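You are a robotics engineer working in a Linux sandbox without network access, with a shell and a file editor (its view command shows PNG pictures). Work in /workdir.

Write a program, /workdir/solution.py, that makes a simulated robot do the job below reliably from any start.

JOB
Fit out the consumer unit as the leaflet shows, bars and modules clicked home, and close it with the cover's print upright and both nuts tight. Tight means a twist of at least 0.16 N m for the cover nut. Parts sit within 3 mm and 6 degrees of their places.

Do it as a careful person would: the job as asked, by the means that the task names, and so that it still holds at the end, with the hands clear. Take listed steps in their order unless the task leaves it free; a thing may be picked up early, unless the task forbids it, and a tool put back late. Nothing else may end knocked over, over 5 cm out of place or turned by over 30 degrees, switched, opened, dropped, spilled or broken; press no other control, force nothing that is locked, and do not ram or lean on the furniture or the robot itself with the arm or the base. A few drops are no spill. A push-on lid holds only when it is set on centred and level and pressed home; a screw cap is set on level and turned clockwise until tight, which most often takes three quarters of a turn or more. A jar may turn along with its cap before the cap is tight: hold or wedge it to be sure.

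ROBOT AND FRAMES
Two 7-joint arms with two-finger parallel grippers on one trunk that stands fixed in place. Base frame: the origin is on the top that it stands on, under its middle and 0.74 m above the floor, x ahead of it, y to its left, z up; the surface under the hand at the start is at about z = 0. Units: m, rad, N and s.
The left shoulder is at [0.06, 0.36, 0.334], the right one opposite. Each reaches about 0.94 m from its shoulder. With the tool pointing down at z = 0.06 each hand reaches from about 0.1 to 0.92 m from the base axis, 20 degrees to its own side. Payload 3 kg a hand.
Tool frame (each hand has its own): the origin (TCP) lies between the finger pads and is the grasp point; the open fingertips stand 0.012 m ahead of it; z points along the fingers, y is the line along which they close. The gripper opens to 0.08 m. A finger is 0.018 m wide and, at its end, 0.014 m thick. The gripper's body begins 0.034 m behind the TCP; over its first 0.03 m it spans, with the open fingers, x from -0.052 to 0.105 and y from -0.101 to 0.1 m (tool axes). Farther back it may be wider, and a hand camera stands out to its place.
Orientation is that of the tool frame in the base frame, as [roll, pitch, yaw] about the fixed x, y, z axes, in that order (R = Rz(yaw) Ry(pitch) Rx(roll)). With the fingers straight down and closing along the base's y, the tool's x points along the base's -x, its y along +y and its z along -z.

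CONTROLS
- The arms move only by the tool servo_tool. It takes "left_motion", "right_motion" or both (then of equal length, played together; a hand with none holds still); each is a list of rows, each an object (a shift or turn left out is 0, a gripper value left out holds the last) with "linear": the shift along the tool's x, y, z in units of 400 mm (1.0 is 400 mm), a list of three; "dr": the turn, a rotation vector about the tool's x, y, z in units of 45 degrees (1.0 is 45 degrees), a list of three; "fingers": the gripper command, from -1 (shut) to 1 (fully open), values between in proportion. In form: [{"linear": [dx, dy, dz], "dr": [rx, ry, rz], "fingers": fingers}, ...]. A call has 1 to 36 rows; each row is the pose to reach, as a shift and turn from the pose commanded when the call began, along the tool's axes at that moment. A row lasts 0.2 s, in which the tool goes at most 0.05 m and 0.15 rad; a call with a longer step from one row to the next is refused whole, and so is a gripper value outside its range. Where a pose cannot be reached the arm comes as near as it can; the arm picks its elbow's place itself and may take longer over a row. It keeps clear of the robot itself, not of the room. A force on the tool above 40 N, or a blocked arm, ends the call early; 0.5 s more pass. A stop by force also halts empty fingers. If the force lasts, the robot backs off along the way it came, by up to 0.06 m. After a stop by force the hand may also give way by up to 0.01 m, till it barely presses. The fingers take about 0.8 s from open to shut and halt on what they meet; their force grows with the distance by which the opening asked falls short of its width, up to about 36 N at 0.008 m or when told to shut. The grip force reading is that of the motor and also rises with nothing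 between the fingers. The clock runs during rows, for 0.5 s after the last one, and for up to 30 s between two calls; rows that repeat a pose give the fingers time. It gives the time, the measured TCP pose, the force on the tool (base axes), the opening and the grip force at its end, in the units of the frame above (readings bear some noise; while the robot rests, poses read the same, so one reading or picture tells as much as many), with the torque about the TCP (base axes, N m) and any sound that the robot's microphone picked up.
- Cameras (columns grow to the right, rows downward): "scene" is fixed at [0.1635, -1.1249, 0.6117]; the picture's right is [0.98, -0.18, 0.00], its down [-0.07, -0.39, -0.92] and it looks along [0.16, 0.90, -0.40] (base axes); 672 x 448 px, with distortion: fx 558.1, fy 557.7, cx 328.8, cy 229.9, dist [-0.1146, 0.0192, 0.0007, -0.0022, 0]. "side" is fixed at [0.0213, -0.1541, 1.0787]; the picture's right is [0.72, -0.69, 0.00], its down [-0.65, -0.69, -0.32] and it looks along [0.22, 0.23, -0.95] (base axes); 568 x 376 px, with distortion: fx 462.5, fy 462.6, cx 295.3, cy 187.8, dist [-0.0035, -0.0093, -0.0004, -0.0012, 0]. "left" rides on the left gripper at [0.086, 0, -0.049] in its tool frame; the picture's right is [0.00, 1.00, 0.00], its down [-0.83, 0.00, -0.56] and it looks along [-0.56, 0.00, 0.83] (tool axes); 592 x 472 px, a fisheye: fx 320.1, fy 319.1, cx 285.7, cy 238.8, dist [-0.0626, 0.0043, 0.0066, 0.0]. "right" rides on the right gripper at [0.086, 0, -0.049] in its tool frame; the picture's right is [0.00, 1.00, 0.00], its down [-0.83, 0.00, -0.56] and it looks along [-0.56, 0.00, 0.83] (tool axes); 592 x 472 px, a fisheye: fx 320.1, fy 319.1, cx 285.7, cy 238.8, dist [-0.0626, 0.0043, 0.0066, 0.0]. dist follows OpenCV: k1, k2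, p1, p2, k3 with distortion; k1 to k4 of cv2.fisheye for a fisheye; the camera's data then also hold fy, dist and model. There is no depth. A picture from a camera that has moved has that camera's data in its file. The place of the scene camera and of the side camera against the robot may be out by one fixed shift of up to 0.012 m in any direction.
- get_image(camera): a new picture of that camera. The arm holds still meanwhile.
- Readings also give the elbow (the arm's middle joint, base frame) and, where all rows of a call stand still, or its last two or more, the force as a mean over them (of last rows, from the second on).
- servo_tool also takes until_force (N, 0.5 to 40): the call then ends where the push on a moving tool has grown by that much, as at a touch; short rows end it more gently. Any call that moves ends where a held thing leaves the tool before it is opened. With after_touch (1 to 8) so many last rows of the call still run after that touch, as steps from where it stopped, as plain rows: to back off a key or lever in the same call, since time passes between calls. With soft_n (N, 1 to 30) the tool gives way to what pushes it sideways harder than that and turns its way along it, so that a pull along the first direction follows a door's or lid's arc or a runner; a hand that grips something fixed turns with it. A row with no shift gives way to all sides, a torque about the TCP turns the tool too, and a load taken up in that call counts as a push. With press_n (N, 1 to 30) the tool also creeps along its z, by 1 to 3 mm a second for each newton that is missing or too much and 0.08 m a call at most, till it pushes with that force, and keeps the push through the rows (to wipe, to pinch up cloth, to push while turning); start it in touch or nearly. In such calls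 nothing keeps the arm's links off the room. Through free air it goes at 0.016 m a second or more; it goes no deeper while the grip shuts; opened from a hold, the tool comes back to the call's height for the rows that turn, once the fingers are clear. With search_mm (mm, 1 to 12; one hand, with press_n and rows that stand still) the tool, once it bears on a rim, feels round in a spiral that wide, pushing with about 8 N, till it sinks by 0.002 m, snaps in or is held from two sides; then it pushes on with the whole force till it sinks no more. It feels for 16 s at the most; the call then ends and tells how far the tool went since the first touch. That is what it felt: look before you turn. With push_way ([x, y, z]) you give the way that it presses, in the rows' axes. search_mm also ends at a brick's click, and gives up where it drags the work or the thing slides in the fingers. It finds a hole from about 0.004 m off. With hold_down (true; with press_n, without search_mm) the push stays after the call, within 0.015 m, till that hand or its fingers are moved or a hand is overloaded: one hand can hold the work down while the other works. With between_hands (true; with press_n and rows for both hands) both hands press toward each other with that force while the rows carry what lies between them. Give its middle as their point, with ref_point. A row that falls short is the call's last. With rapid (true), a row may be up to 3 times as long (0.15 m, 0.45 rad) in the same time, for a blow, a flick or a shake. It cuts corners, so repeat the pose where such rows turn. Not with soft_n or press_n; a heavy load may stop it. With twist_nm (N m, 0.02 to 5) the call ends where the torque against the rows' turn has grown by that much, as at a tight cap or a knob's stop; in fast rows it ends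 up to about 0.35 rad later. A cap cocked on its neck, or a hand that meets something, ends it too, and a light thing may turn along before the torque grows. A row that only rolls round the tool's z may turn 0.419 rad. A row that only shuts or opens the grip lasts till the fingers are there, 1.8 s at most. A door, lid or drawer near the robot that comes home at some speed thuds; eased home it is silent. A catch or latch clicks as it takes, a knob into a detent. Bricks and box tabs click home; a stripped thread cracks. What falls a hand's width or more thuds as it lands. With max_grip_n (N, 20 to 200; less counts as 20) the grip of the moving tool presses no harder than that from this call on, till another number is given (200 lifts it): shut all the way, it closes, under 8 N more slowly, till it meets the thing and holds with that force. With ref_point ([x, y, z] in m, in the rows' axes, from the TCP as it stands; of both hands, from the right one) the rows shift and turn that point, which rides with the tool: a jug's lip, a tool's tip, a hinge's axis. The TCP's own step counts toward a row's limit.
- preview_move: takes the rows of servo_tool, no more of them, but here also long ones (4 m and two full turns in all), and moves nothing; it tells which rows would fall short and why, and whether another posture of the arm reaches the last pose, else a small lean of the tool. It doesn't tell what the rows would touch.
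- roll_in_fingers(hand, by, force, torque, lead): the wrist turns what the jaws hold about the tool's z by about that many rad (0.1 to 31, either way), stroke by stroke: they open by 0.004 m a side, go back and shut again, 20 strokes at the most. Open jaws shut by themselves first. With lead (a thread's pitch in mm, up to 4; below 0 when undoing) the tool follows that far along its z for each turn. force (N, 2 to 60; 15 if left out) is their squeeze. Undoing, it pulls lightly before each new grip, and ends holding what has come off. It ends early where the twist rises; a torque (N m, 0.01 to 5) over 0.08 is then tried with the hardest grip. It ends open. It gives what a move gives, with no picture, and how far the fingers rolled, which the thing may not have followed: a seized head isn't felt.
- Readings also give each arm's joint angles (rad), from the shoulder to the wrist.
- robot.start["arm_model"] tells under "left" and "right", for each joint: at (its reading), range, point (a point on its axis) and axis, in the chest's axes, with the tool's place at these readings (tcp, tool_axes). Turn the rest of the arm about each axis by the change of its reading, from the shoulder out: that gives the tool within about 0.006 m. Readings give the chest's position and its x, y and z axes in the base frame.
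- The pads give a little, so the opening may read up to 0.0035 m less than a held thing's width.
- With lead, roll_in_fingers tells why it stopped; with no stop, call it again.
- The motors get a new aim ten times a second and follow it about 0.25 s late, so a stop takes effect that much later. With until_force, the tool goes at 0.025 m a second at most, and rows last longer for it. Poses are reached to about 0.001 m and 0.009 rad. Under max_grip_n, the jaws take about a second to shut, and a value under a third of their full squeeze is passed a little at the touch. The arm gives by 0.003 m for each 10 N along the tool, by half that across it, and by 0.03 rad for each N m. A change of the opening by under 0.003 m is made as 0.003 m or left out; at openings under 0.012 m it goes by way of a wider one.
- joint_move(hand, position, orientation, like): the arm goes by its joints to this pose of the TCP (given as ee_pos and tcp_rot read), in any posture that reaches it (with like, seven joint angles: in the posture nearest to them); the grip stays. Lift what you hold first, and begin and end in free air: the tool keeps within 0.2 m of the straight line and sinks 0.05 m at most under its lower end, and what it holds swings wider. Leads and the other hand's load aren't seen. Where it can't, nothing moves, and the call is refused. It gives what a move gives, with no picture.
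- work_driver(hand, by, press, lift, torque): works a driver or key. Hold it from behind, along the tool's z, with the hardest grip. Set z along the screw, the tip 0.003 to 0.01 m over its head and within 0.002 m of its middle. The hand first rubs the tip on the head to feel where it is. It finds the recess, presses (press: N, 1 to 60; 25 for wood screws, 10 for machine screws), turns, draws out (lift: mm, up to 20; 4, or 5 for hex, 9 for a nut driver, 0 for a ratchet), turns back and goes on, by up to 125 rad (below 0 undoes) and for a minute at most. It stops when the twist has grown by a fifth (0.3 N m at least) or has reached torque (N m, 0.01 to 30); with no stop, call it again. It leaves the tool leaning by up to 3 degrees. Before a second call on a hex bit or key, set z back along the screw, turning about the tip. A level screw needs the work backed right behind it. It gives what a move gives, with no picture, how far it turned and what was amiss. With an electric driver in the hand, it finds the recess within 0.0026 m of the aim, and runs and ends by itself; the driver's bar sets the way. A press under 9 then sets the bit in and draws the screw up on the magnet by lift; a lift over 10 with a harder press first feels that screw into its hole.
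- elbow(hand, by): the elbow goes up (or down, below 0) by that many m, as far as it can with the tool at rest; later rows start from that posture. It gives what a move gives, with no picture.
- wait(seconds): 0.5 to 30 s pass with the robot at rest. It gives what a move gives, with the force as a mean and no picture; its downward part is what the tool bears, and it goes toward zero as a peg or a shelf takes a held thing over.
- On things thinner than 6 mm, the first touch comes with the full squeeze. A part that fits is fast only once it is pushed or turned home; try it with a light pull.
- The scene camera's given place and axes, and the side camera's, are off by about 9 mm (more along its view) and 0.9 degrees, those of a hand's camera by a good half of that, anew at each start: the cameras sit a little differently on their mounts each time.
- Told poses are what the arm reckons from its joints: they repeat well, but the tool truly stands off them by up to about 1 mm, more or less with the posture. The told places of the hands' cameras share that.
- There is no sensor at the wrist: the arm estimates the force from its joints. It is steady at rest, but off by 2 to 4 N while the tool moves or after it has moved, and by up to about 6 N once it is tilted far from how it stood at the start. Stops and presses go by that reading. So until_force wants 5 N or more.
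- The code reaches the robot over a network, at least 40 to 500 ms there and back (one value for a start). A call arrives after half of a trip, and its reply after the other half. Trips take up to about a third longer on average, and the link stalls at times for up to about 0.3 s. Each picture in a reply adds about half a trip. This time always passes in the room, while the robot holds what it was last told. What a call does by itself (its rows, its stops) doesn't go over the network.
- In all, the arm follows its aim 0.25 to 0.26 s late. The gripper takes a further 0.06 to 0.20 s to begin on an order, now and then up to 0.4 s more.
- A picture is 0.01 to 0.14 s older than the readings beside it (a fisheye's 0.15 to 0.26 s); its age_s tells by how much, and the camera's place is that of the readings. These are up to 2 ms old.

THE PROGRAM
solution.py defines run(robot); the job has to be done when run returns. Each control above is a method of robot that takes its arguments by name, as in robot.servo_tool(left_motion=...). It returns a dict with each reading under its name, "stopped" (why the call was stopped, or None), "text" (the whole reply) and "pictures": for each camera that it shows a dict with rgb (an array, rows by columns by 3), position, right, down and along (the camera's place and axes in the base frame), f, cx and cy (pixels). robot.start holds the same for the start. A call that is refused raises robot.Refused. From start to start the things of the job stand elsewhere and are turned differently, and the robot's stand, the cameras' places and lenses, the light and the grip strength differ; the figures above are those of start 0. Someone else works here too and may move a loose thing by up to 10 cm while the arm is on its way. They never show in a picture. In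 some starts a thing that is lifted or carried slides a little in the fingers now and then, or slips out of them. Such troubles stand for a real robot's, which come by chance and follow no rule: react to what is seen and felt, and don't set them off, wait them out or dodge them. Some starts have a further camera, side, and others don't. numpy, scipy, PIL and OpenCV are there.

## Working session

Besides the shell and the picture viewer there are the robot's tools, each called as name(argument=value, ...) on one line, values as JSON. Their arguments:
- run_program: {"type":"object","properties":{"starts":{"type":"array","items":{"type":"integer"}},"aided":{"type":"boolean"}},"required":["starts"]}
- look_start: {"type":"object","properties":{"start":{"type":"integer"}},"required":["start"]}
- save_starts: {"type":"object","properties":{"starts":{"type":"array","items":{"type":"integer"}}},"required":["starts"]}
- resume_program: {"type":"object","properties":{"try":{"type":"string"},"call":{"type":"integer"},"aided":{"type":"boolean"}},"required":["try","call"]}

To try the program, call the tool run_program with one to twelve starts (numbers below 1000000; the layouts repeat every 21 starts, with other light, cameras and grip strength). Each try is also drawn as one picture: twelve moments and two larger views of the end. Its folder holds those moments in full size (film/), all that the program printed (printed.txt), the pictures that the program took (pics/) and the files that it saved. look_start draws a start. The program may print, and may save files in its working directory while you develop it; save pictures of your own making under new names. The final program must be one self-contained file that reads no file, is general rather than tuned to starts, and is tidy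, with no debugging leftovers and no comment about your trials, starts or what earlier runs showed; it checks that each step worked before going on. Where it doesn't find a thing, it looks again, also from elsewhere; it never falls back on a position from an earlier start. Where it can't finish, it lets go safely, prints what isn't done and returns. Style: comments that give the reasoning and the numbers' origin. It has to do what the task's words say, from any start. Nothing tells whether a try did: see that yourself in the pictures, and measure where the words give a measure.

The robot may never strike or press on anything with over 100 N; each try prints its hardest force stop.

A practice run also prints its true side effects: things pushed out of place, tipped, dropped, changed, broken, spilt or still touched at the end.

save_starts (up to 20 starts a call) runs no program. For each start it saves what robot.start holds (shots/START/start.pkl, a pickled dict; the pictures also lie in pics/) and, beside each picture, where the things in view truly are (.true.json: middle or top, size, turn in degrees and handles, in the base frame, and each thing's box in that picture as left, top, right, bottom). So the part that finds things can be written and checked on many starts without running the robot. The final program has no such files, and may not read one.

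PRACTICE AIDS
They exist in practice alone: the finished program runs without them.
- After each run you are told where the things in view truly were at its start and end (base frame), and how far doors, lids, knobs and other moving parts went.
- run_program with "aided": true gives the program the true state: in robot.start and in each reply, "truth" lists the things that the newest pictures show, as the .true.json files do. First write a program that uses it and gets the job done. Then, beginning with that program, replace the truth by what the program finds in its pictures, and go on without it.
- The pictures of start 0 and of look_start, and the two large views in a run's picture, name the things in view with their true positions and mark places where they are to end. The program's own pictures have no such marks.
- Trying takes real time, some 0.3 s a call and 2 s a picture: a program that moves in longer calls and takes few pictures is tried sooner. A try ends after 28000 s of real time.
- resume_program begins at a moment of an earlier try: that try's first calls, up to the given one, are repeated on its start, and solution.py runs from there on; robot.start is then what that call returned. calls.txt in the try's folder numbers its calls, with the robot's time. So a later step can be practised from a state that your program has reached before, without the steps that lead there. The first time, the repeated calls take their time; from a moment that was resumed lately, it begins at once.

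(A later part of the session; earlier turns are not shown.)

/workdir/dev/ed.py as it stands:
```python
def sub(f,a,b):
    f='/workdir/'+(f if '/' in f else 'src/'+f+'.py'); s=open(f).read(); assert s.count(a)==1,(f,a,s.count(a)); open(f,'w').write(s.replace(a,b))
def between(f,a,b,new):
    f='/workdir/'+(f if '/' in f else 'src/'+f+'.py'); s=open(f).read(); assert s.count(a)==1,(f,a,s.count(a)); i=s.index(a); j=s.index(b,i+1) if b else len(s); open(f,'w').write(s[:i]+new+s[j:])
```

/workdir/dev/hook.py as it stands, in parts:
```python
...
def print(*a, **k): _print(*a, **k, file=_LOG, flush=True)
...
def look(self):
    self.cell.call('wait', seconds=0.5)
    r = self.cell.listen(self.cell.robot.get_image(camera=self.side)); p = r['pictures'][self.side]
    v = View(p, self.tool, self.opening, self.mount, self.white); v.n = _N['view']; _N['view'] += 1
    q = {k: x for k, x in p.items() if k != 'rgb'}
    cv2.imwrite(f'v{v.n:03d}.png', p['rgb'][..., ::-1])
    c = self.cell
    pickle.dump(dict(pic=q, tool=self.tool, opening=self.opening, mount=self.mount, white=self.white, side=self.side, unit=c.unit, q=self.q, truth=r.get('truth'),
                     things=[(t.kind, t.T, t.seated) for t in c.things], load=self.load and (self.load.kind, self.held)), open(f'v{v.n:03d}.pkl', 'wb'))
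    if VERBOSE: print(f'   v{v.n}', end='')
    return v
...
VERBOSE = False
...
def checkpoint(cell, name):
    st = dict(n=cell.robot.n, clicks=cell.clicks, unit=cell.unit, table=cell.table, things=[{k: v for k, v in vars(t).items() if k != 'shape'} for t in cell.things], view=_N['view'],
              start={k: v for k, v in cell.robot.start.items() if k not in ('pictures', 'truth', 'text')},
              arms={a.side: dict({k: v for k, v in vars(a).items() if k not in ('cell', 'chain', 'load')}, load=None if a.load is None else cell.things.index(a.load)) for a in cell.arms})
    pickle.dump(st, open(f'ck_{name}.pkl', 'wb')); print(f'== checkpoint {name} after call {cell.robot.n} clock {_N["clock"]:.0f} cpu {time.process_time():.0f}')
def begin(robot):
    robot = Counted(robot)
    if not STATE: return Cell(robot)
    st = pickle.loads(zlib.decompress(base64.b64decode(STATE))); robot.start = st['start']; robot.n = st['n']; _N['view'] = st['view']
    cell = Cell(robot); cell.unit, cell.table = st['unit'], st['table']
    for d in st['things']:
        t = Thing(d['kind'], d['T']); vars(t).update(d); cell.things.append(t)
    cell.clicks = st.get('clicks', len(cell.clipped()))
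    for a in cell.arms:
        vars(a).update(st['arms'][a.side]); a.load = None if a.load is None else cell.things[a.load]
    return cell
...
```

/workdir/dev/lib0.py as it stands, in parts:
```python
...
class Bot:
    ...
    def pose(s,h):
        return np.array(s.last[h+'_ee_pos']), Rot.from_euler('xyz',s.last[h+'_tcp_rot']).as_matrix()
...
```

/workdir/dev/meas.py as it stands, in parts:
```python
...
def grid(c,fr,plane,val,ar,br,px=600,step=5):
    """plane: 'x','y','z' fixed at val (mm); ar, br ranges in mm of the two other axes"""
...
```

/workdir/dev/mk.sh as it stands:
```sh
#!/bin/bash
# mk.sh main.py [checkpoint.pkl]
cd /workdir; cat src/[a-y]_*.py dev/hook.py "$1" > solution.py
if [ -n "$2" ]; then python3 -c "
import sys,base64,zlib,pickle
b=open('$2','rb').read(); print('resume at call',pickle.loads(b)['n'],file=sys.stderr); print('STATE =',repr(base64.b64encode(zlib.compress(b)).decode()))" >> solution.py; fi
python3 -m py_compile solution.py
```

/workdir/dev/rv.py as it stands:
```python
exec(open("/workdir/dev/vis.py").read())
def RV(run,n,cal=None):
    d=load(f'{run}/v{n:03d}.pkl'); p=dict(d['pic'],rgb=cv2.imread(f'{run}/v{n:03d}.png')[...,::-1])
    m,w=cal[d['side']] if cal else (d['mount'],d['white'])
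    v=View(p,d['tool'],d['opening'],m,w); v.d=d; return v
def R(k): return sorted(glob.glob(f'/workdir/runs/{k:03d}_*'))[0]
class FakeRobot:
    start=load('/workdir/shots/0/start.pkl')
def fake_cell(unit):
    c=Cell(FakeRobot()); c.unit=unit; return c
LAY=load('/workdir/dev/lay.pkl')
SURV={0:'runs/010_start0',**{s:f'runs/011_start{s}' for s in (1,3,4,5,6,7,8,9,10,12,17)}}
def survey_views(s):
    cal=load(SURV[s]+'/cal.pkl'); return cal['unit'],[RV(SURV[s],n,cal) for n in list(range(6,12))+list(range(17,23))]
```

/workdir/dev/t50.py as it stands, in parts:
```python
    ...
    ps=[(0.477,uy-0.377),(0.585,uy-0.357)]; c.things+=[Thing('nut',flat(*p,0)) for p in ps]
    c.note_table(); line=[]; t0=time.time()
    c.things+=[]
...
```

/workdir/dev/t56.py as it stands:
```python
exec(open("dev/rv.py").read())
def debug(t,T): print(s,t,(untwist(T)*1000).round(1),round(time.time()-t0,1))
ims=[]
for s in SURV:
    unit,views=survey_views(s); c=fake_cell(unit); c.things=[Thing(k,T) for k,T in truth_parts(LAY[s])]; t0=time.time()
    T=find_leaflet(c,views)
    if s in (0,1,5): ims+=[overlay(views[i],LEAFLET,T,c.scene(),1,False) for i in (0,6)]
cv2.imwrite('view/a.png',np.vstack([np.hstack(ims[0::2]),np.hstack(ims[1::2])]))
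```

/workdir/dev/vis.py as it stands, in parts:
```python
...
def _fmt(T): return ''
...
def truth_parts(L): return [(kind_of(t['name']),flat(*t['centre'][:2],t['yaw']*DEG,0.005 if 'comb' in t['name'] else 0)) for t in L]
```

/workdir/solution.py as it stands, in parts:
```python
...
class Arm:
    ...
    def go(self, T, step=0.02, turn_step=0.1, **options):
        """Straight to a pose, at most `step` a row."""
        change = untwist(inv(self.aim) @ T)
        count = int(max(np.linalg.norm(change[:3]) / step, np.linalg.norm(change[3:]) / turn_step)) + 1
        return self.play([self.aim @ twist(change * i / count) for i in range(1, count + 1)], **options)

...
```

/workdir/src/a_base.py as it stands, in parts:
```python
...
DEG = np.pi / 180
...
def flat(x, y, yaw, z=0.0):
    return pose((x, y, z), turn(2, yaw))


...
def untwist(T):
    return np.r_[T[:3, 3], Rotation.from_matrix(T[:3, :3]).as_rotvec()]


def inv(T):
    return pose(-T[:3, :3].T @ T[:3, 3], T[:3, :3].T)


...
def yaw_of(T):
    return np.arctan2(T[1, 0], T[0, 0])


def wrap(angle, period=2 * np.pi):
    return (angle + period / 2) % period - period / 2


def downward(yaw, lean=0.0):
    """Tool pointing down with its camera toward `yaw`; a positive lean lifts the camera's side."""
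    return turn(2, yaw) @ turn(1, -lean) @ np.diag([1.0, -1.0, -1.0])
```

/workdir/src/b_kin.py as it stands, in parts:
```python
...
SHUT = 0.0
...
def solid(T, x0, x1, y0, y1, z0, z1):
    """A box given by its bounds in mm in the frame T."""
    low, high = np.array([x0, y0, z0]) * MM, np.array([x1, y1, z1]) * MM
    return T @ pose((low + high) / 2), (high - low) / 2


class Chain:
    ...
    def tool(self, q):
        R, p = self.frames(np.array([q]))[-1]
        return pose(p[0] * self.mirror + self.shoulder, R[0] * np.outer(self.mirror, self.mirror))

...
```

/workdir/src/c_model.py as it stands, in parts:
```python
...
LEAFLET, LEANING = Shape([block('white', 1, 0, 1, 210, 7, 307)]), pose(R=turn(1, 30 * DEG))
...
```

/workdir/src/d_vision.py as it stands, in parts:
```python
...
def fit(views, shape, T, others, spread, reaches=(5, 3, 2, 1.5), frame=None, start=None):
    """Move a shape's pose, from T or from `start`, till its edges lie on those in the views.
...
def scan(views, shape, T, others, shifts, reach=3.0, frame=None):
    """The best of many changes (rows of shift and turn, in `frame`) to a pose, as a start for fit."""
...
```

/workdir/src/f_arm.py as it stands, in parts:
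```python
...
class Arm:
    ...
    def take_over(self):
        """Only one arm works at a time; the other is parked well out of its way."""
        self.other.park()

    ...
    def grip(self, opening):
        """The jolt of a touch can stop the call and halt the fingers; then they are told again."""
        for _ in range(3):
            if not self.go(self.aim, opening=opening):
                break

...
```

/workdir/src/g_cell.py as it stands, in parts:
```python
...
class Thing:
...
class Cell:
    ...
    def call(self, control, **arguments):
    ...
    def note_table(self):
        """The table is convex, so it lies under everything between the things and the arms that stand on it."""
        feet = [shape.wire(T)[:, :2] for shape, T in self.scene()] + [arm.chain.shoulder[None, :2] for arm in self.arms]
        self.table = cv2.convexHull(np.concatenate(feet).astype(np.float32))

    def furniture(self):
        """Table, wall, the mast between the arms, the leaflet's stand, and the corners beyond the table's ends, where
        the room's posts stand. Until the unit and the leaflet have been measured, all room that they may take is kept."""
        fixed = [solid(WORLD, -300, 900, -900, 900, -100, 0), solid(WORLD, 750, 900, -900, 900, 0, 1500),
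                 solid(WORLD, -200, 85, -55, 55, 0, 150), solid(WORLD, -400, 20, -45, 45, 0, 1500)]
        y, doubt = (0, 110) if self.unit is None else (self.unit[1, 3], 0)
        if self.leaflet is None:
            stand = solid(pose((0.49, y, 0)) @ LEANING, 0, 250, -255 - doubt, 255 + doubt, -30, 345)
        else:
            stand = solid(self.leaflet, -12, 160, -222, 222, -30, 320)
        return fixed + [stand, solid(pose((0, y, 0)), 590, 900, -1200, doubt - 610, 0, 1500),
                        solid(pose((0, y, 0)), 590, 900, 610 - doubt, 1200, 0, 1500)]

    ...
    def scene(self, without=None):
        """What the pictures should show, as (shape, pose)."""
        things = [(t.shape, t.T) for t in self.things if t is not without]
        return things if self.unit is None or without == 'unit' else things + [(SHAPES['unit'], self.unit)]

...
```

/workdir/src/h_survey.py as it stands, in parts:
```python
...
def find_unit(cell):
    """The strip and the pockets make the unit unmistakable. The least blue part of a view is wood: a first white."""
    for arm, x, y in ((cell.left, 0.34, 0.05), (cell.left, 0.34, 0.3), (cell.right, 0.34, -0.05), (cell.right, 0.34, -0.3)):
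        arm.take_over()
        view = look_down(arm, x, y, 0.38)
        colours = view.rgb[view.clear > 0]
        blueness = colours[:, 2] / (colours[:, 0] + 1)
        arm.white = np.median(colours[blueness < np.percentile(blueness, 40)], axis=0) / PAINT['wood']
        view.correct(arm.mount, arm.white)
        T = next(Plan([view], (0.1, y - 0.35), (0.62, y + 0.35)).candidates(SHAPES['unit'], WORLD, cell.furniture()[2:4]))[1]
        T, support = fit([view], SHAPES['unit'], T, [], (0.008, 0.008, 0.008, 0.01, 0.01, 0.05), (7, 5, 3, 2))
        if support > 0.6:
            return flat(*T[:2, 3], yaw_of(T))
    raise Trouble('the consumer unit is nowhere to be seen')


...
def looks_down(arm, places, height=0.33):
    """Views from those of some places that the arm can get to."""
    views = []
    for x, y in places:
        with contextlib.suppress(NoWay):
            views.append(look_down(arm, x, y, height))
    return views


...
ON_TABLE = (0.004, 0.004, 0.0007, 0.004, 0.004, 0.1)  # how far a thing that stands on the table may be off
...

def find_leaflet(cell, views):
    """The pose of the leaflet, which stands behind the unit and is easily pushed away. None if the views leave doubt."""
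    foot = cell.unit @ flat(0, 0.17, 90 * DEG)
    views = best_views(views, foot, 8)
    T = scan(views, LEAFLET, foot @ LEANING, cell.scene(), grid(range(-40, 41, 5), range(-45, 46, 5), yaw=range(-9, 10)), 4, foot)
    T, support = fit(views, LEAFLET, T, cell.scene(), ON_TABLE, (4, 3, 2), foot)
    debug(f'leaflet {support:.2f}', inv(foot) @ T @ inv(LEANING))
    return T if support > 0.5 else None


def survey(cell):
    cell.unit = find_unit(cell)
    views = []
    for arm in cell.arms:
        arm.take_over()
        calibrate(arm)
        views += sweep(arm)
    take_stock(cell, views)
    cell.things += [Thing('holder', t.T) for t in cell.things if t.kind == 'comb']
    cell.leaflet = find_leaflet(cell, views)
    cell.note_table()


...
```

```bash
cd /workdir && sed -i 's/if s in (0,1,5)/if s in (4,9,12)/' dev/t56.py && sed -i 's/grid(range(-40, 41, 5), range(-45, 46, 5), yaw=range(-9, 10))/grid(range(-55, 41, 5), range(-90, 91, 5), yaw=range(-9, 10))/' src/h_survey.py && python3 dev/t56.py
```

```text
0 leaflet 1.00 [ 0.7  6.   0.1  0.4 -0.3 70. ] 0.5
1 leaflet 1.00 [ -1.6  25.6  -0.    0.6  -0.4 -85.4] 0.4
3 leaflet 1.00 [-25.2  26.6   0.    0.1   0.4  50.8] 0.3
4 leaflet 0.84 [-12.8  55.9   0.5   0.7  -0.9 -80.7] 0.7
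5 leaflet 0.92 [  3.2  -9.2   0.1  -2.2  -0.5 -47.4] 0.5
6 leaflet 1.00 [-2.  19.8  0.2  1.3 -0.1 -5.6] 0.4
7 leaflet 0.99 [-10.3   8.5   0.1   0.2  -0.6 -84. ] 0.4
8 leaflet 0.86 [-27.1  20.4  -0.1   0.8   1.   15.4] 0.5
9 leaflet 0.87 [-15.9  66.8   0.3  -0.2  -1.2 -42.8] 0.6
10 leaflet 0.96 [-23.4  21.4   0.3  -0.1  -0.5  42.8] 0.6
12 leaflet 0.89 [-14.1  54.5   0.2   2.8  -0.3  25.5] 0.5
17 leaflet 1.00 [-12.  -13.8   0.2   0.5  -0.3  -8.3] 0.6
```

View /workdir/view/a.png

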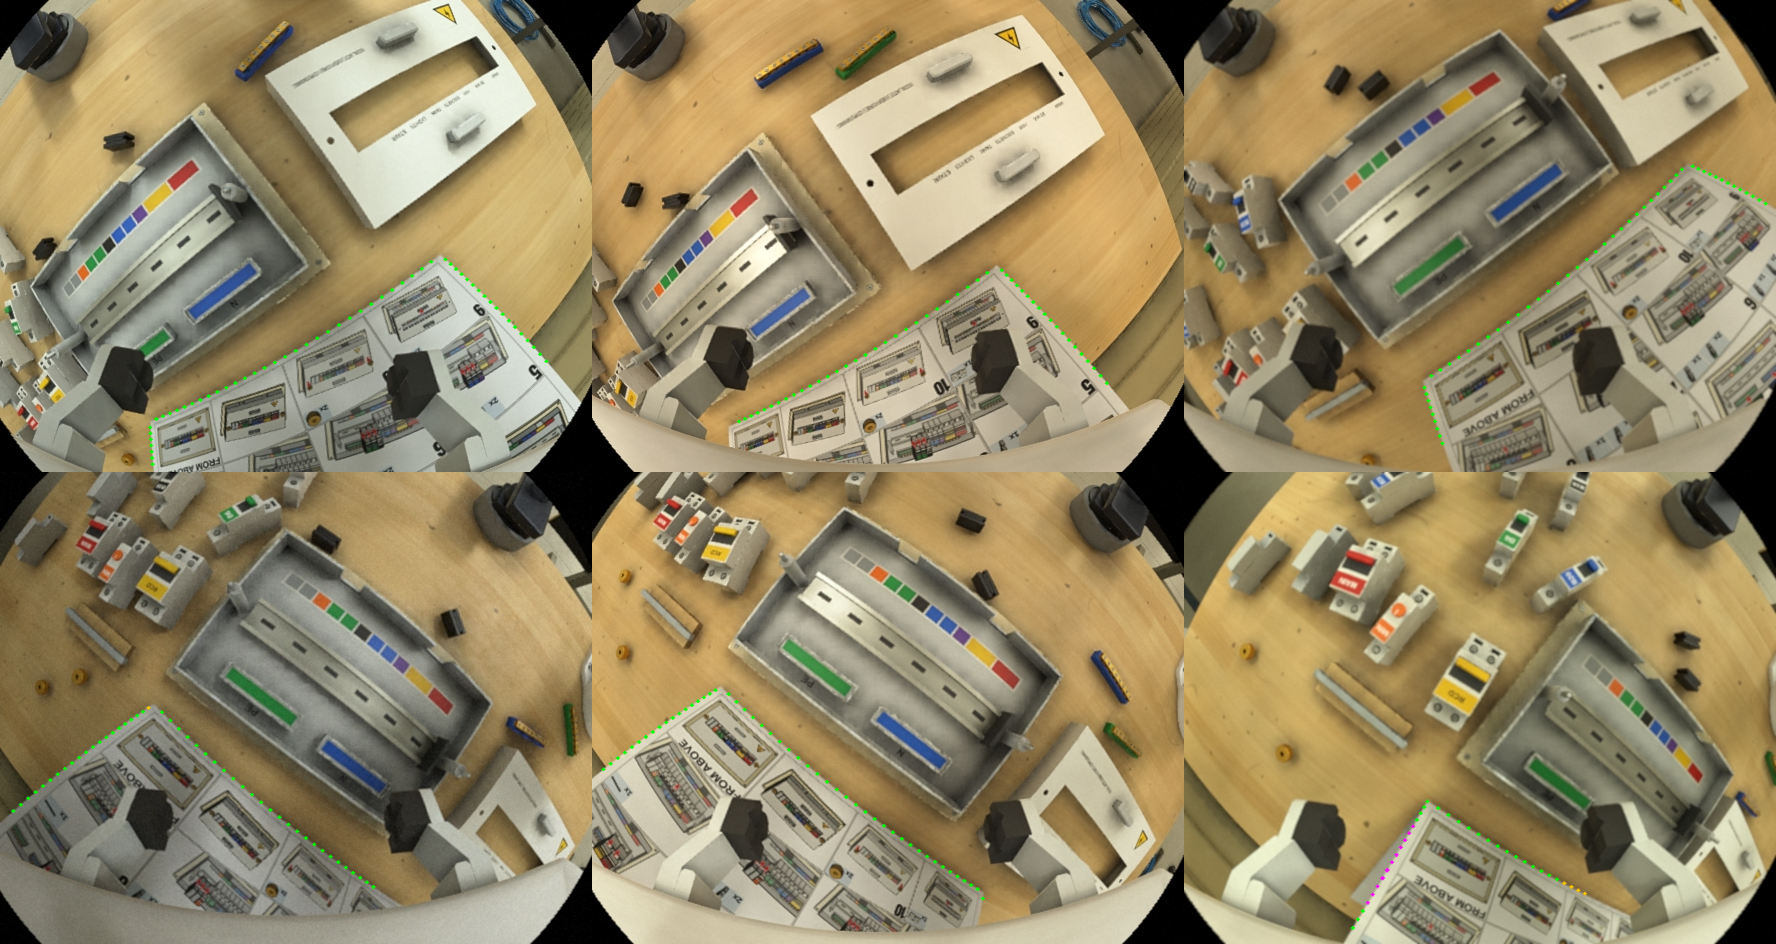

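```bash
cd /workdir && python3 - <<'E'
exec(open('/workdir/dev/ed.py').read())
sub('g_cell',"solid(pose((0.49, y, 0)) @ LEANING, 0, 250, -255 - doubt, 255 + doubt, -30, 345)","solid(pose((0.48, y, 0)) @ LEANING, 0, 250, -290 - doubt, 290 + doubt, -30, 345)")
sub('g_cell',"solid(self.leaflet, -12, 160, -222, 222, -30, 320)","solid(self.leaflet, -9, 160, -220, 220, -30, 320)")
sub('h_survey',"            return flat(*T[:2, 3], yaw_of(T))\n","            cell.unit = flat(*T[:2, 3], yaw_of(T))\n            return view\n")
between('h_survey',"def find_leaflet","    views = []\n    for arm in cell.arms:\n        arm.take_over()\n        calibrate",'''def find_leaflet(cell, views):
    """Measure where the leaflet stands behind the unit: the hands pass close by, and it is easily pushed away."""
    foot = cell.unit @ flat(0, 0.16, 90 * DEG)
    views = sorted(views, key=lambda view: np.linalg.norm(view.eye - foot[:3, 3]))[:6]
    T = scan(views, LEAFLET, foot @ LEANING, cell.scene(), grid(range(-45, 46, 5), range(-100, 101, 5), yaw=range(-9, 10)), 4, foot)
    T, support = fit(views, LEAFLET, T, cell.scene(), ON_TABLE, (4, 3, 2), foot)
    debug(f'leaflet {support:.2f}', inv(foot) @ T @ inv(LEANING))
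    if support > 0.6:
        cell.leaflet = T


def survey(cell):
    find_leaflet(cell, [find_unit(cell)])
''')
sub('h_survey',"    cell.leaflet = find_leaflet(cell, views)\n","    find_leaflet(cell, views)\n")
sub('dev/hook.py',"unit=cell.unit, table=cell.table,","unit=cell.unit, table=cell.table, leaflet=cell.leaflet,")
sub('dev/hook.py',"cell.unit, cell.table = st['unit'], st['table']","cell.unit, cell.table, cell.leaflet = st['unit'], st['table'], st.get('leaflet')")
sub('dev/hook.py',"unit=c.unit, q=self.q,","unit=c.unit, leaflet=c.leaflet, q=self.q,")
sub('dev/t50.py',"    c.note_table();","    c.leaflet=flat(0.503,uy-0.015,(-1)**s*0.087)@LEANING; c.note_table();")
E
cat > dev/t56.py <<'E'
exec(open("dev/rv.py").read())
def debug(t,T): print(s,t,(untwist(T)*1000).round(1)[[0,1,5]],end=' | ')
for s in SURV:
    unit,views=survey_views(s); c=fake_cell(unit); find_leaflet(c,[v:=RV(SURV[s],0,{'left':(np.eye(4),RV(SURV[s],1).d['white'])})])
    c.things=[Thing(k,T) for k,T in truth_parts(LAY[s])]; find_leaflet(c,views); print()
E
python3 dev/t56.py; (python3 dev/t50.py 0 1 2 3 4 5 6 7 8 9 > view/t50a.txt 2>&1 &); timeout 500 python3 dev/t50.py 10 11 12 13 14 15 16 17 18 19; cat view/t50a.txt
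```

```text
0 leaflet 1.00 [ 8.1  5.4 74.3] | 0 leaflet 1.00 [10.5  5.8 70.5] | 
1 leaflet 0.82 [ 10.6  30.7 -82.4] | 1 leaflet 1.00 [  8.2  26.  -86.8] | 
3 leaflet 0.81 [-23.3  10.9  42.3] | 3 leaflet 0.93 [-15.5  26.7  49.2] | 
4 leaflet 0.89 [ -3.7  55.  -80.7] | 4 leaflet 0.94 [ -2.8  55.8 -79.8] | 
5 leaflet 0.98 [  6.2 -16.  -50.9] | 5 leaflet 1.00 [ 13.  -10.3 -43.3] | 
6 leaflet 1.00 [ 2.3 22.   4.4] | 6 leaflet 1.00 [ 8. 20. -6.] | 
7 leaflet 1.00 [ -8.3  11.  -80.5] | 7 leaflet 0.95 [ -0.4   8.6 -84.6] | 
8 leaflet 1.00 [-21.9  22.5   0.9] | 8 leaflet 0.93 [-16.7  20.7  15.3] | 
9 leaflet 1.00 [-15.3  60.8 -38.3] | 9 leaflet 0.93 [ -6.1  66.8 -42.3] | 
10 leaflet 0.98 [-14.3  21.   44.6] | 10 leaflet 0.97 [-13.5  21.5  42.1] | 
12 leaflet 1.00 [-12.9  55.3  23.3] | 12 leaflet 0.92 [-4.  54.9 25.2] | 
17 leaflet 0.82 [  5.1 -13.9  -7.4] | 17 leaflet 1.00 [ -2.  -13.8  -8.4] | 
10 [tow 10] neu:r35 [tow 16] ear:r17 inl:r12 inl:l42 ->(0.17,0.20,-60) inl:r18 red:r17 yel:r12 pur:l30 blu:l12 blu:l28 bla:l14 gre:l15 gre:r51 ora:r13 bla:r14 blank? com:r20 cov:l14 nut:r9 nut:r11 41 s
11 neu:r45 [tow 10] ear:r47 inl:l11 inl:l22 red:r15 yel:r12 pur:l64 ->(0.37,-0.35,-90) pur:l19 blu:l26 blu:r42 ->(0.40,-0.25,-90) blu:r13 bla:r57 ->(0.17,-0.15,-90) bla:l25 gre:r15 gre:l17 ora:l18 bla:r24 blank? com:r19 cov:l14 nut:r9 nut:r11 38 s
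12 [tow 10] neu:l57 [tow 7] [tow 4] ear:l34 inl:r12 inl:l19 red:r13 yel:r13 pur:l41 blu:r9 blu:l24 bla:l31 gre:l14 gre:r46 ->(0.25,-0.15,-60) gre:l14 ora:r13 bla:r15 blank? com:r20 cov:l15 nut:r10 nut:r11 40 s
13 neu:r60 ear:l62 inl:r11 inl:r13 red:r12 yel:r12 pur:l18 blu:l13 blu:r78 ->(0.37,-0.25,-90) blu:r14 bla:l15 gre:r35 ->(0.30,-0.22,-120) gre:l18 gre:r60 ->(0.22,-0.10,-120) gre:l15 ora:r12 bla:l22 blank? com:r20 cov:l16 nut:r10 nut:r11 32 s
14 neu:r54 [tow 4] ear:r61 inl:l11 inl:l13 red:r20 yel:r14 pur:r46 ->(0.40,-0.42,-90) pur:r15 blu:l21 blu:r31 ->(0.37,-0.30,-90) blu:l18 bla:l45 ->(0.37,-0.42,-90) bla:r22 gre:r30 ->(0.37,-0.42,-90) gre:r22 gre:l29 ->(0.35,-0.30,-90) gre:l17 ora:l18 bla:r17 blank? com:r21 cov:l13 nut:r20 nut:r12 54 s
15 neu:r35 [tow 10] ear:l57 inl:l14 inl:r15 red:r15 yel:r12 pur:l46 ->(0.35,-0.17,-60) pur:r13 blu:l14 blu:r77 ->(0.27,-0.17,-90) blu:l15 bla:l17 gre:l32 gre:r43 ora:r13 bla:r14 blank? com:r20 cov:l14 nut:r9 nut:r11 33 s
16 neu:r34 [tow 10] ear:l30 inl:r9 inl:l32 ->(0.20,0.18,-90) inl:r15 red:r13 yel:r12 pur:l27 ->(0.35,-0.22,-60) pur:l15 blu:l20 blu:l39 ->(0.35,-0.22,-60) blu:l15 bla:l14 gre:l24 gre:r40 ->(0.30,-0.25,-60) gre:l15 ora:r14 bla:r16 blank? com:r19 cov:l16 nut:r9 nut:r11 39 s
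17 neu:r51 [tow 10] ear:r60 inl:r14 inl:l25 ->(0.20,0.18,-90) inl:r15 red:r14 yel:r12 pur:l19 blu:l11 blu:l25 ->(0.32,-0.22,-120) blu:l18 bla:l33 ->(0.32,-0.22,-120) bla:l18 gre:r11 gre:l32 ->(0.25,-0.15,-90) gre:l14 ora:r12 bla:r17 blank? com:r20 cov:l15 nut:r10 nut:r11 40 s
18 neu:r32 [tow 7] ear:r20 inl:l9 inl:r17 red:r14 yel:r12 pur:l42 ->(0.37,-0.35,-90) pur:l19 blu:l14 blu:r75 ->(0.37,-0.20,-90) blu:r12 bla:l21 gre:l16 gre:r55 ->(0.35,-0.32,-90) gre:l21 ora:r13 bla:r15 blank? com:r19 cov:l15 nut:r9 nut:r11 43 s
19 neu:r29 [tow 7] ear:r61 inl:r11 inl:l13 red:r12 yel:r13 pur:l29 ->(0.37,-0.15,-90) pur:r12 blu:l22 blu:l35 ->(0.37,-0.15,-90) blu:r12 bla:l29 ->(0.27,-0.27,-120) bla:l20 gre:l14 gre:r41 ->(0.27,-0.20,-60) gre:l15 ora:r13 bla:r14 blank? com:r20 cov:l14 nut:r9 nut:r11 47 s
0 [tow 10] neu:r45 ear:l56 inl:r20 inl:r26 red:r12 yel:r12 pur:l19 blu:l14 blu:r47 ->(0.32,-0.25,-90) blu:l17 bla:l16 gre:l14 gre:r48 ->(0.25,-0.15,-60) gre:l14 ora:r12 bla:r13 blank? com:r20 cov:l15 nut:r10 nut:r11 37 s
1 neu:r34 [tow 13] ear:r18 inl:l17 inl:l33 ->(0.20,0.18,-90) inl:r15 red:r13 yel:r13 pur:r71 ->(0.32,-0.27,-90) pur:l17 blu:l24 blu:r72 ->(0.32,-0.27,-90) blu:l17 bla:l26 ->(0.32,-0.27,-90) bla:l17 gre:l16 gre:r24 ora:r13 bla:l21 blank? com:r20 cov:l14 nut:r9 nut:r11 36 s
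2 neu:l50 [tow 7] ear:r19 inl:r11 inl:r17 red:r14 yel:r12 pur:r47 ->(0.40,-0.22,-90) pur:r13 blu:l16 blu:r74 ->(0.35,-0.20,-90) blu:r16 bla:l25 gre:r40 ->(0.35,-0.32,-90) gre:l21 gre:l25 ->(0.27,-0.22,-90) gre:l15 ora:r13 bla:r15 blank? com:r19 cov:l14 nut:r9 nut:r11 37 s
3 neu:r23 [tow 16] ear:r58 inl:l18 inl:r37 ->(0.20,0.15,-90) inl:r13 red:r16 yel:r12 pur:l24 blu:l15 blu:l37 ->(0.37,-0.30,-90) blu:l18 bla:l18 gre:l14 gre:r41 ->(0.27,-0.17,-90) gre:l15 ora:r13 bla:l19 blank? com:r20 cov:l14 nut:r9 nut:r11 35 s
4 neu:r17 [tow 10] ear:r31 inl:r10 inl:l30 ->(0.20,-0.10,-90) inl:l13 red:r17 yel:r13 pur:r79 ->(0.40,-0.37,-90) pur:r14 blu:l40 ->(0.20,-0.15,-180) blu:l20 blu:r57 ->(0.40,-0.37,-90) blu:r14 bla:l41 ->(0.40,-0.37,-90) bla:r14 gre:l17 gre:r37 ora:r14 bla:r42 blank? com:r20 cov:l13 nut:r9 nut:r11 44 s
5 neu:r27 ear:r44 inl:r25 inl:l32 ->(0.20,-0.10,-90) inl:l13 red:r19 yel:l18 pur:r47 ->(0.37,-0.30,-90) pur:l18 blu:l35 ->(0.37,-0.42,-90) blu:r21 blu:r42 ->(0.32,-0.47,-60) blu:r33 bla:l35 ->(0.37,-0.42,-90) bla:r22 gre:r36 ->(0.32,-0.45,-90) gre:r51 gre:r48 ->(0.32,-0.45,-90) gre:r51 ora:l19 bla:r18 blank? com:r21 cov:l13 nut:r20 nut:r12 82 s
6 [tow 16] neu:l38 [tow 13] ear:r55 inl:r12 inl:r41 red:r13 yel:r12 pur:l36 blu:r10 blu:l39 ->(0.37,-0.25,-120) blu:r13 bla:l17 gre:l15 gre:l36 ->(0.32,-0.22,-90) gre:l16 ora:r13 bla:l22 blank? com:r20 cov:l15 nut:r10 nut:r11 39 s
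7 neu:r22 [tow 10] [tow 4] ear:r47 inl:r11 inl:l31 red:r16 yel:r14 pur:l60 ->(0.27,-0.27,-90) pur:l19 blu:l23 blu:l34 ->(0.27,-0.27,-90) blu:l19 bla:l34 ->(0.35,-0.17,-120) bla:r10 gre:l15 gre:r57 ->(0.30,-0.20,-60) gre:l15 ora:r14 bla:r14 blank? com:r20 cov:l14 nut:r9 nut:r11 46 s
```

```bash
cd /workdir && for s in 3 4 5 6; do echo == $s; grep -h -e twist -e 'rolled [0-5]' runs/036_start$s/log.txt | sed 's/  */ /g; s/ 0\./ ./g; s/-0\./-./g' | cut -c1-130 | head -14; done
```

```text
== 3
 [1306] roll_ r 360.0 -82.8 108.9 F -2 0 1 w30.8 the twist at the wrist rose to the torque asked for
 rolled 5.742 [360. -82.8 108.9] yaw -70.4 tilt .2 .0308 
 twist -.22 -.10 [-.26 -.22 -.31 -.19 -.15 -.06 -.01 -.02 -.02 -.14 -.12 -.1 -.09 . .07 .01 -.09 -.02] 
 [1338] roll_ r 360.1 -83.6 109.9 F -2 1 1 w30.7 the twist at the wrist rose to the torque asked for
 rolled .035 [360.1 -83.6 109.9] yaw -79.6 tilt .1 .0307 
 twist .13 .21 [ .08 .01 -.09 -.17 -.05 .05 .06 .11 . .09 .21 .12 .09 .08 .12 .12 .04 .15] 
 [1370] roll_ r 360.0 -83.5 110.2 F -2 0 3 w29.8 the twist at the wrist rose to the torque asked for
 rolled .035 [360. -83.5 110.2] yaw -82.7 tilt .1 .0298 
 twist .06 -.21 [ .04 .1 -.02 -.05 . . .04 .06 .06 .2 .13 .11 -.02 -.09 -.06 -.03 -.15 -.17] 
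 [1402] roll_ r 359.9 -84.1 109.8 F -3 2 0 w29.8 the twist at the wrist rose to the torque asked for
 rolled .035 [359.9 -84.1 109.8] yaw -86.2 tilt .1 .0298 
 twist -.08 -.27 [-.01 -.01 -.02 .09 .19 .21 .14 .25 .24 .17 .04 -.03 -.08 -.17 -.26 -.38 -.2 -.16] 
 [1656] roll_ r 359.5 182.7 108.1 F 0 3 0 w29.8 the twist at the wrist rose to the torque asked for
 rolled 5.742 [359.5 182.7 108.1] yaw -120.2 tilt .3 .0298 
== 4
 [1487] roll_ r 359.9 -182.9 108.6 F 1 2 0 w29.6 the twist at the wrist rose to the torque asked for
 rolled 5.864 [ 359.9 -182.9 108.6] yaw -85.2 tilt .4 .0296 
 twist .03 -.07 [ .09 .02 .01 -.03 -.12 -.06 .01 .02 .07 .04 .03 .01 .21 .18 .17 .24 .18 .12] 
 [1518] roll_ r 360.4 -183.6 109.2 F 0 3 -1 w29.8 the twist at the wrist rose to the torque asked for
 rolled .017 [ 360.4 -183.6 109.2] yaw -85.3 tilt .1 .0298 
 twist .05 .05 [0.25 .28 .25 .23 .13 .14 .05 .11 .05 .19 .06 . .05 .01 .04 .12 .11 .24] 
 [1784] roll_ r 360.2 82.9 107.8 F 1 2 0 w29.6 the twist at the wrist rose to the torque asked for
 rolled 5.48 [360.2 82.9 107.8] yaw -121.5 tilt .1 .0296 
 twist .09 .06 [ .05 .01 -.04 -.02 -.02 -.03 .04 .06 .07 .11 .12 .12 .11 .01 .1 .02 .11 .17] 
 [1814] roll_ r 360.9 84.3 109.0 F 1 2 0 w29.6 the twist at the wrist rose to the torque asked for
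 rolled .017 [360.9 84.3 109. ] yaw -121.2 tilt .4 .0296 
 twist .14 .05 [ .05 .03 .05 .06 .01 .05 -.04 . .07 .17 .17 .12 .04 -.03 -.07 -.02 .06 .1 ] 
 [1845] roll_ r 360.4 83.7 109.1 F 2 1 1 w29.6 the twist at the wrist rose to the torque asked for
 rolled .0 [360.4 83.7 109.1] yaw -122.0 tilt .1 .0296 
== 5
 [1380] roll_ r 359.8 -233.2 107.7 F 1 0 1 w29.6 the twist at the wrist rose to the torque asked for
 rolled 5.533 [ 359.8 -233.2 107.7] yaw -84.9 tilt .1 .0296 
 twist -.12 -.11 [ .07 -.01 .03 . .08 .11 .16 .06 .17 .22 .3 .26 .22 .14 .15 .21 .13 .05] 
 [1650] roll_ r 359.7 32.7 108.7 F 0 0 0 w29.6 the twist at the wrist rose to the torque asked for
 rolled 5.637 [359.7 32.7 108.7] yaw -115.8 tilt .1 .0296 
 twist .11 .14 [0.11 .12 .16 .18 .18 .18 .16 .22 .18 .25 .2 .26 .25 .18 .23 .19 .24 .21] 
== 6
 [1680] roll_ r 359.8 -33.0 107.8 F 0 -1 2 w30.7 the twist at the wrist rose to the torque asked for
 rolled 5.533 [359.8 -33. 107.8] yaw -55.3 tilt .3 .0307 
 twist .09 .26 [0.16 .22 .19 .12 .18 .15 .29 .13 .26 .28 .27 .3 ] 
 [1950] roll_ r 360.1 232.5 108.9 F -1 -2 1 w29.6 the twist at the wrist rose to the torque asked for
 rolled 5.533 [360.1 232.5 108.9] yaw -55.1 tilt .4 .0296 
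 twist .16 .20 [0.15 .1 .1 .01 .12 .16 .1 .27 .18 .13 .13 .12 .27 .15 .29 .24 .23 .21] 
```

```bash
cd /workdir && grep -l 'roll_in_fingers' runs/*/solution.py | while read f; do d=$(dirname $f); n=$(grep -c -i 'roll' $d/log.txt $d/printed.txt 2>/dev/null | tr '\n' ' '); echo "$n $(grep -o "roll_in_fingers'.*" $f | tail -2 | cut -c1-100 | tr '\n' '|')"; done | grep -v 'log.txt:0' | cut -c1-260; cat runs/*/log.txt runs/*/printed.txt | grep -i -e 'roll_' -e 'twist' | grep -v '^   twist' | sed 's/.*w[0-9.]* //' | cut -c1-200| sort | uniq -c | sort -rn | head
```

```text
runs/026_start1/log.txt:6 runs/026_start1/printed.txt:0  roll_in_fingers', hand=arm.side, by=6.28, lead=0.8, torque=0.2)|
runs/027_start1/log.txt:6 runs/027_start1/printed.txt:0  roll_in_fingers', hand=arm.side, by=6.28, lead=0.8, torque=0.2)|roll_in_fingers', hand='right', **k); a.aim = a.tool|
runs/029_start1/log.txt:22 runs/029_start1/printed.txt:0  roll_in_fingers', hand=arm.side, by=6.3, lead=1, torque=0.2)['fingers rolled']|
runs/031_start1/log.txt:40 runs/031_start1/printed.txt:0  roll_in_fingers', hand=arm.side, by=6.3, lead=1, torque=0.08)['fingers rolled']|
runs/032_start1/log.txt:14 runs/032_start1/printed.txt:0  roll_in_fingers', hand=arm.side, by=6.3, lead=1, torque=0.08).get('fingers rolled', 0)|
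runs/034_start0/log.txt:14 runs/034_start0/printed.txt:0  roll_in_fingers', hand=arm.side, by=6.3, lead=1, torque=0.08).get('fingers rolled', 0)|
runs/034_start2/log.txt:14 runs/034_start2/printed.txt:0  roll_in_fingers', hand=arm.side, by=6.3, lead=1, torque=0.08).get('fingers rolled', 0)|
runs/036_start3/log.txt:32 runs/036_start3/printed.txt:0  roll_in_fingers', hand=arm.side, by=6.3, lead=1, torque=0.08).get('fingers rolled', 0)|
runs/036_start4/log.txt:22 runs/036_start4/printed.txt:0  roll_in_fingers', hand=arm.side, by=6.3, lead=1, torque=0.08).get('fingers rolled', 0)|
runs/036_start5/log.txt:14 runs/036_start5/printed.txt:0  roll_in_fingers', hand=arm.side, by=6.3, lead=1, torque=0.08).get('fingers rolled', 0)|
runs/036_start6/log.txt:14 runs/036_start6/printed.txt:0  roll_in_fingers', hand=arm.side, by=6.3, lead=1, torque=0.08).get('fingers rolled', 0)|
     28  the twist at the wrist rose to the torque asked for
     19  the jaws are shut, and hold nothing
      6  
      1  the grip shut on nothing
      1    comb twists [np.float64(0.21), np.float64(0.32), np.float64(0.11)] 0.0071 -0.7 0.4 -0.8 0 -3 -3
      1    comb twists [np.float64(0.05), np.float64(0.2), np.float64(0.07)] 0.0071 0.1 -0.1 -0.4 1 0 4
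      1    comb twists [np.float64(0.01), np.float64(0.24), np.float64(0.17)] 0.0071 -0.1 -0.4 -0.4 -3 1 -2
      1    comb twists [np.float64(-0.19), np.float64(0.22), np.float64(0.14)] 0.0071 -0.0 -0.3 0.2 2 2 3
      1    comb twists [np.float64(-0.19), np.float64(0.09), np.float64(-0.09)] 0.0071 -0.0 1.0 0.4 3 2 -0
      1    comb twists [np.float64(-0.13), np.float64(0.21), np.float64(0.0)] 0.0071 -0.2 -0.2 -0.4 -4 -2 0
```

```bash
cd /workdir && for r in 026 027 028 029; do echo == $r; grep -i -e roll -e twist runs/${r}_start1/log.txt | sed 's/  */ /g' | cut -c1-190 | head -14; done; cut -c1-200 runs/028_start1/log.txt | head -30; tail -25 runs/028_start1/solution.py | cut -c1-200 | grep -v STATE
```

```text
== 026
 v95 [1150] roll_ r 360.1 -82.9 107.9 F -1 0 0 w30.9 
 rolled -1.3 0.6 -5.0 -4 -5 -7
 v96 [1178] roll_ r 360.3 -83.0 107.3 F 0 0 0 w30.9 
 rolled -1.5 0.4 -4.4 2 -7 -13
 v97 [1207] roll_ r 359.7 -83.1 106.4 F 0 0 1 w30.9 
 rolled -0.9 0.6 -3.5 4 -5 -12
== 027
 [1218] roll_ r 359.2 -83.0 105.8 F 0 0 0 w30.9 
{'stopped': None, 'clock': 1217.5, 'head pan, tilt': [0.11, 1.131], 'fingers rolled': 0.803, 'strokes': 1} ['clock: 1217.5', 'head pan, tilt: [0.11, 1.131]', 'fingers rolled: 0.803', 'stroke
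 [1236] roll_ r 359.6 -83.1 105.2 F 0 0 0 w31.3 
{'stopped': None, 'clock': 1235.5, 'head pan, tilt': [0.11, 1.131], 'fingers rolled': 2.496, 'strokes': 2} ['clock: 1235.5', 'head pan, tilt: [0.11, 1.131]', 'fingers rolled: 2.496', 'stroke
 [1297] roll_ r 359.3 -82.8 101.4 F 0 0 -1 w31.3 
{'stopped': None, 'clock': 1297.4, 'head pan, tilt': [0.11, 1.131], 'fingers rolled': 17.104, 'strokes': 6} ['clock: 1297.4', 'head pan, tilt: [0.11, 1.131]', 'fingers rolled: 17.104', 'stro
== 028
== 029
 rolled 6.301 [359.9 -83.2 109.9] yaw -151.8 tilt 0.1 0.0309 
 rolled 6.301 [360. -83.1 109.3] yaw -153.1 tilt 0.1 0.0309 
 rolled 6.301 [360. -82.9 108.2] yaw -154.3 tilt 0.3 0.0309 
 rolled 6.301 [360. -83.1 109.4] yaw -155.4 tilt 0.2 0.0299 
 rolled 6.301 [360. -82.9 108.9] yaw -157.1 tilt 0.2 0.0299 
 rolled 6.301 [359.8 -83.1 107.8] yaw -158.1 tilt 0.3 0.0299 
 rolled 6.301 [360.2 -82.8 109.1] yaw -159.0 tilt 0.1 0.0299 
 rolled 6.301 [360. -83.1 108.4] yaw -159.7 tilt 0.4 0.0309 
 [1382] roll_ r 359.8 -83.3 108.4 F 0 0 1 w30.6 the twist at the wrist rose to the torque asked for
 rolled 5.62 [359.8 -83.3 108.4] yaw -126.6 tilt 0.5 0.0306 
 twist -0.04 -0.01 [0.12 0.19 0.15 0.22 0.26 0.23 0.06 0.1 ] 
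 rolled 6.301 [359.9 183.1 109.5] yaw -121.2 tilt 0.3 0.0309 
 rolled 6.301 [359.5 182.6 107.7] yaw -122.5 tilt 0.7 0.0309 
 rolled 6.301 [359.7 182.5 109.5] yaw -123.7 tilt 0.6 0.0309 
0.00 0.0 [-0.2  -0.23  0.1 ] [ 0. -3.  2.] 
0.03 0.023 [-0.01 -0.05  0.23] [-0. -4.  2.] 
0.06 0.051 [-0.02 -0.14  0.27] [ 0. -4.  2.] 
0.09 0.082 [-0.13 -0.3   0.24] [ 1. -4.  1.] 
0.12 0.114 [ 0.05 -0.19  0.28] [ 4. -5. -1.] 
0.15 0.143 [ 0.19 -0.14  0.19] [ 1. -6.  1.] 
0.18 0.172 [-0.05 -0.2   0.25] [ 2. -6.  1.] 
0.21 0.2 [-0.2  -0.23  0.28] [ 3. -4.  0.] 
0.24 0.227 [ 0.16 -0.04  0.23] [ 1. -5.  1.] 
0.27 0.259 [ 0.05 -0.11  0.17] [ 0. -4. -0.] 
0.30 0.29 [-0.17 -0.11  0.22] [ 0. -4.  0.] 
0.40 0.391 [-0.02 -0.18  0.26] [ 0. -4.  1.] 
0.50 0.49 [ 0.   -0.02  0.22] [ 1. -5.  1.] 
0.60 0.599 [-0.1   0.04  0.08] [ 0. -1.  1.] 
0.70 0.693 [ 0.04 -0.14  0.1 ] [-3. -2.  1.] 
0.80 0.792 [-0.19  0.01  0.29] [ 1. -2.  1.] 
0.90 0.89 [-0.13 -0.02  0.42] [-0. -1.  1.] 
1.00 0.992 [-0.04 -0.05  0.25] [-0.  0.  0.] 
1.10 1.101 [-0.13 -0.03  0.06] [-1. -2.  2.] 
1.20 1.199 [-0.14 -0.05  0.07] [-0.  0.  1.] 
1.30 1.295 [-0.2  -0.08  0.04] [-1. -1.  2.] 
1.40 1.391 [ 0.13 -0.29  0.25] [-1. -0.  1.] 
1.50 1.498 [0.02 0.07 0.13] [-0. -1.  1.] 
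idle [ 0.08 -0.08 -0.02]
def checkpoint(cell, name):
    st = dict(n=cell.robot.n, unit=cell.unit, table=cell.table, things=[{k: v for k, v in vars(t).items() if k != 'shape'} for t in cell.things], view=_N['view'],
              start={k: v for k, v in cell.robot.start.items() if k not in ('pictures', 'truth', 'text')},
              arms={a.side: dict({k: v for k, v in vars(a).items() if k not in ('cell', 'chain', 'load')}, load=None if a.load is None else cell.things.index(a.load)) for a in cell.arms})
    pickle.dump(st, open(f'ck_{name}.pkl', 'wb')); print(f'== checkpoint {name} after call {cell.robot.n} clock {_N["clock"]:.0f} cpu {time.process_time():.0f}')
def begin(robot):
    robot = Counted(robot)
    cell = Cell(robot); cell.unit, cell.table = st['unit'], st['table']
    for d in st['things']:
        t = Thing(d['kind'], d['T']); vars(t).update(d); cell.things.append(t)
    for a in cell.arms:
        vars(a).update(st['arms'][a.side]); a.load = None if a.load is None else cell.things[a.load]
    return cell
def run(robot):
    global VERBOSE
    cell = begin(robot); VERBOSE = 0; a = cell.right
    cell.call('wait', seconds=0.5); a.aim = a.tool; T0 = a.aim
    for ang in np.r_[np.arange(0, 0.3, 0.03), np.arange(0.3, 1.6, 0.1)]:
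        a.go(T0 @ flat(0, 0, ang)); print(f'{ang:.2f}', untwist(inv(T0) @ a.tool)[5].round(3), a.torque, a.force.round(), cell.heard)
        if abs(a.torque[2]) > 1.5: break
    a.grip(0.03); print('idle', a.torque); withdraw(a)
```

```bash
cd /workdir && grep -n roll runs/036_start3/calls.txt | head -8; cat > dev/m3.py <<'E'
def run(robot):
    global VERBOSE
    cell = begin(robot); VERBOSE = 0
    a = cell.right
    cell.call('wait', seconds=0.5); a.aim = a.tool
    hub = a.tool[:3, 3].copy(); print(_fmt(a.tool), a.opening, a.q)
    def P(z, ang): return pose((*hub[:2], z), downward(np.pi)) @ flat(0, 0, ang)
    if abs(wrap(yaw_of(a.tool))) < np.pi / 2:
        def P(z, ang): return pose((*hub[:2], z), downward(-np.pi/2)) @ flat(0, 0, ang)
    def stroke(z, grip, nm):
        a.go(P(z, -0.3), turn_step=0.3)
        i = a.torque[2]
        if grip: a.grip(SHUT)
        w = a.opening
        s = a.go(P(z, 0.3), turn_step=0.02, twist_nm=nm)
        print('stroke', z, grip, nm, 'ended at', untwist(inv(P(z, 0)) @ a.tool)[5].round(2), i, a.torque[2], w, a.opening, (s or '')[:150])
        a.go(a.tool); a.grip(0.028)
    for nm in (0.05, 0.05, 0.1, 0.1): stroke(0.1095, False, nm)
    def roll(z, nm):
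        a.go(P(z, -0.3), turn_step=0.3)
        r = cell.call('roll_in_fingers', hand='right', by=0.6, torque=nm, force=60, lead=0.1); a.aim = a.tool
        print('roll', z, nm, r['fingers rolled'], r['strokes'], r['clock'], _fmt(a.tool), a.opening, r['stopped'], r['text'].splitlines()[-1][:200])
    for z in (0.1095, 0.102):
        for nm in (0.1, 0.15, 0.2, 0.25, 0.3, 0.35): roll(z, nm)
    for z in (0.1095, 0.102):
        for nm in (0.15, 0.2, 0.25, 0.3): stroke(z, True, nm)
E
dev/mk.sh dev/m3.py runs/036_start3/ck_16.pkl
```

```text
785:785 1146.0 s roll_in_fingers
787:787 1176.5 s roll_in_fingers
789:789 1208.0 s roll_in_fingers
791:791 1238.8 s roll_in_fingers
793:793 1269.0 s roll_in_fingers
795:795 1306.0 s roll_in_fingers
819:819 1337.7 s roll_in_fingers
843:843 1369.8 s roll_in_fingersresume at call 758
```

resume_program(try="036_start3", call=796, aided=true)

```text
start 3: the program crashed; ended at 1413 s after 30 calls; force stops 0; side effects: none; picture: runs/041_start3/film.png
truly, at the start (base frame, m): cable inlet middle [0.191, 0.037, 0.012], turned -68.0 degrees; cable inlet middle [0.235, -0.021, 0.012], turned -76.0 degrees; comb busbar middle [0.485, -0.22, 0.015], turned -90.0 degrees; consumer unit cover middle [0.39, 0.39, 0.028], turned -89.0 degrees; neutral bar middle [0.17, 0.193, 0.011], turned -102.0 degrees; earth bar middle [0.201, 0.446, 0.011], turned -102.0 degrees; red main switch middle [0.385, -0.306, 0.037], turned -91.0 degrees; yellow trip switch middle [0.374, -0.155, 0.037], turned -91.0 degrees; purple marked breaker middle [0.28, -0.302, 0.037], turned -94.0 degrees; blue marked breaker middle [0.268, -0.13, 0.037], turned -105.0 degrees; blue marked breaker middle [0.152, -0.238, 0.037], turned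 -103.0 degrees; black marked breaker middle [0.257, -0.253, 0.037], turned -91.0 degrees; green marked breaker middle [0.286, -0.398, 0.037], turned -120.0 degrees; green marked breaker middle [0.236, -0.18, 0.037], turned -86.0 degrees; stair timer module middle [0.405, -0.222, 0.035], turned -86.0 degrees; blank module middle [0.385, -0.356, 0.033], turned -86.0 degrees
truly, at the end (base frame, m): cable inlet middle [0.272, 0.11, 0.033], turned -90.0 degrees; cable inlet middle [0.271, -0.01, 0.033], turned -90.0 degrees; comb busbar middle [0.324, 0.05, 0.068], turned 90.0 degrees; consumer unit cover middle [0.36, 0.05, 0.073], turned -90.0 degrees; neutral bar middle [0.422, 0.11, 0.036], turned -90.0 degrees; earth bar middle [0.422, -0.01, 0.036], turned 90.0 degrees; red main switch middle [0.36, 0.149, 0.06], turned -90.0 degrees; yellow trip switch middle [0.36, 0.113, 0.06], turned -91.0 degrees; purple marked breaker middle [0.36, 0.086, 0.059], turned -90.0 degrees; blue marked breaker middle [0.36, 0.068, 0.059], turned -90.0 degrees; blue marked breaker middle [0.36, 0.05, 0.059], turned -90.0 degrees; black marked breaker middle [0.36, 0.032, 0.06], turned -90.0 degrees; green marked breaker middle [0.36, -0.004, 0.06], turned -90.0 degrees; green marked breaker middle [0.36, 0.014, 0.06], turned -90.0 degrees; stair timer module middle [0.36, -0.022, 0.058], turned -90.0 degrees; blank module middle [0.36, -0.058, 0.056], turned -90.0 degrees
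Traceback (most recent call last):
  File "solution.py", line 1046, in call
    reply = getattr(self.robot, control)(**arguments)
  File "solution.py", line 2339, in g
    r = f(**a); self.n += 1
Refused: row 1 steps farther than a row can; nothing moved

During handling of the above exception, another exception occurred:

Traceback (most recent call last):
  File "solution.py", line 2382, in run
    for nm in (0.1, 0.15, 0.2, 0.25, 0.3, 0.35): roll(z, nm)
                                                 ~~~~^^^^^^^
  File "solution.py", line 2378, in roll
    a.go(P(z, -0.3), turn_step=0.3)
    ~~~~^^^^^^^^^^^^^^^^^^^^^^^^^^^
  File "solution.py", line 990, in go
    return self.play([self.aim @ twist(change * i / count) for i in range(1, count + 1)], **options)
           ~~~~~~~~~^^^^^^^^^^^^^^^^^^^^^^^^^^^^^^^^^^^^^^^^^^^^^^^^^^^^^^^^^^^^^^^^^^^^^^^^^^^^^^^^
  File "solution.py", line 980, in play
    self.cell.call('servo_tool', **{self.side + '_motion': [self.row(T, opening) for T in part]}, **options)
    ~~~~~~~~~~~~~~^^^^^^^^^^^^^^^^^^^^^^^^^^^^^^^^^^^^^^^^^^^^^^^^^^^^^^^^^^^^^^^^^^^^^^^^^^^^^^^^^^^^^^^^^^
  File "solution.py", line 2312, in call
    try: r = _call(self, control, **a)
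             ~~~~~^^^^^^^^^^^^^^^^^^^^
  File "solution.py", line 1048, in call
    raise Trouble(f'{control} was refused: {refusal}')
<run_path>.Trouble: servo_tool was refused: row 1 steps farther than a row can; nothing moved
```

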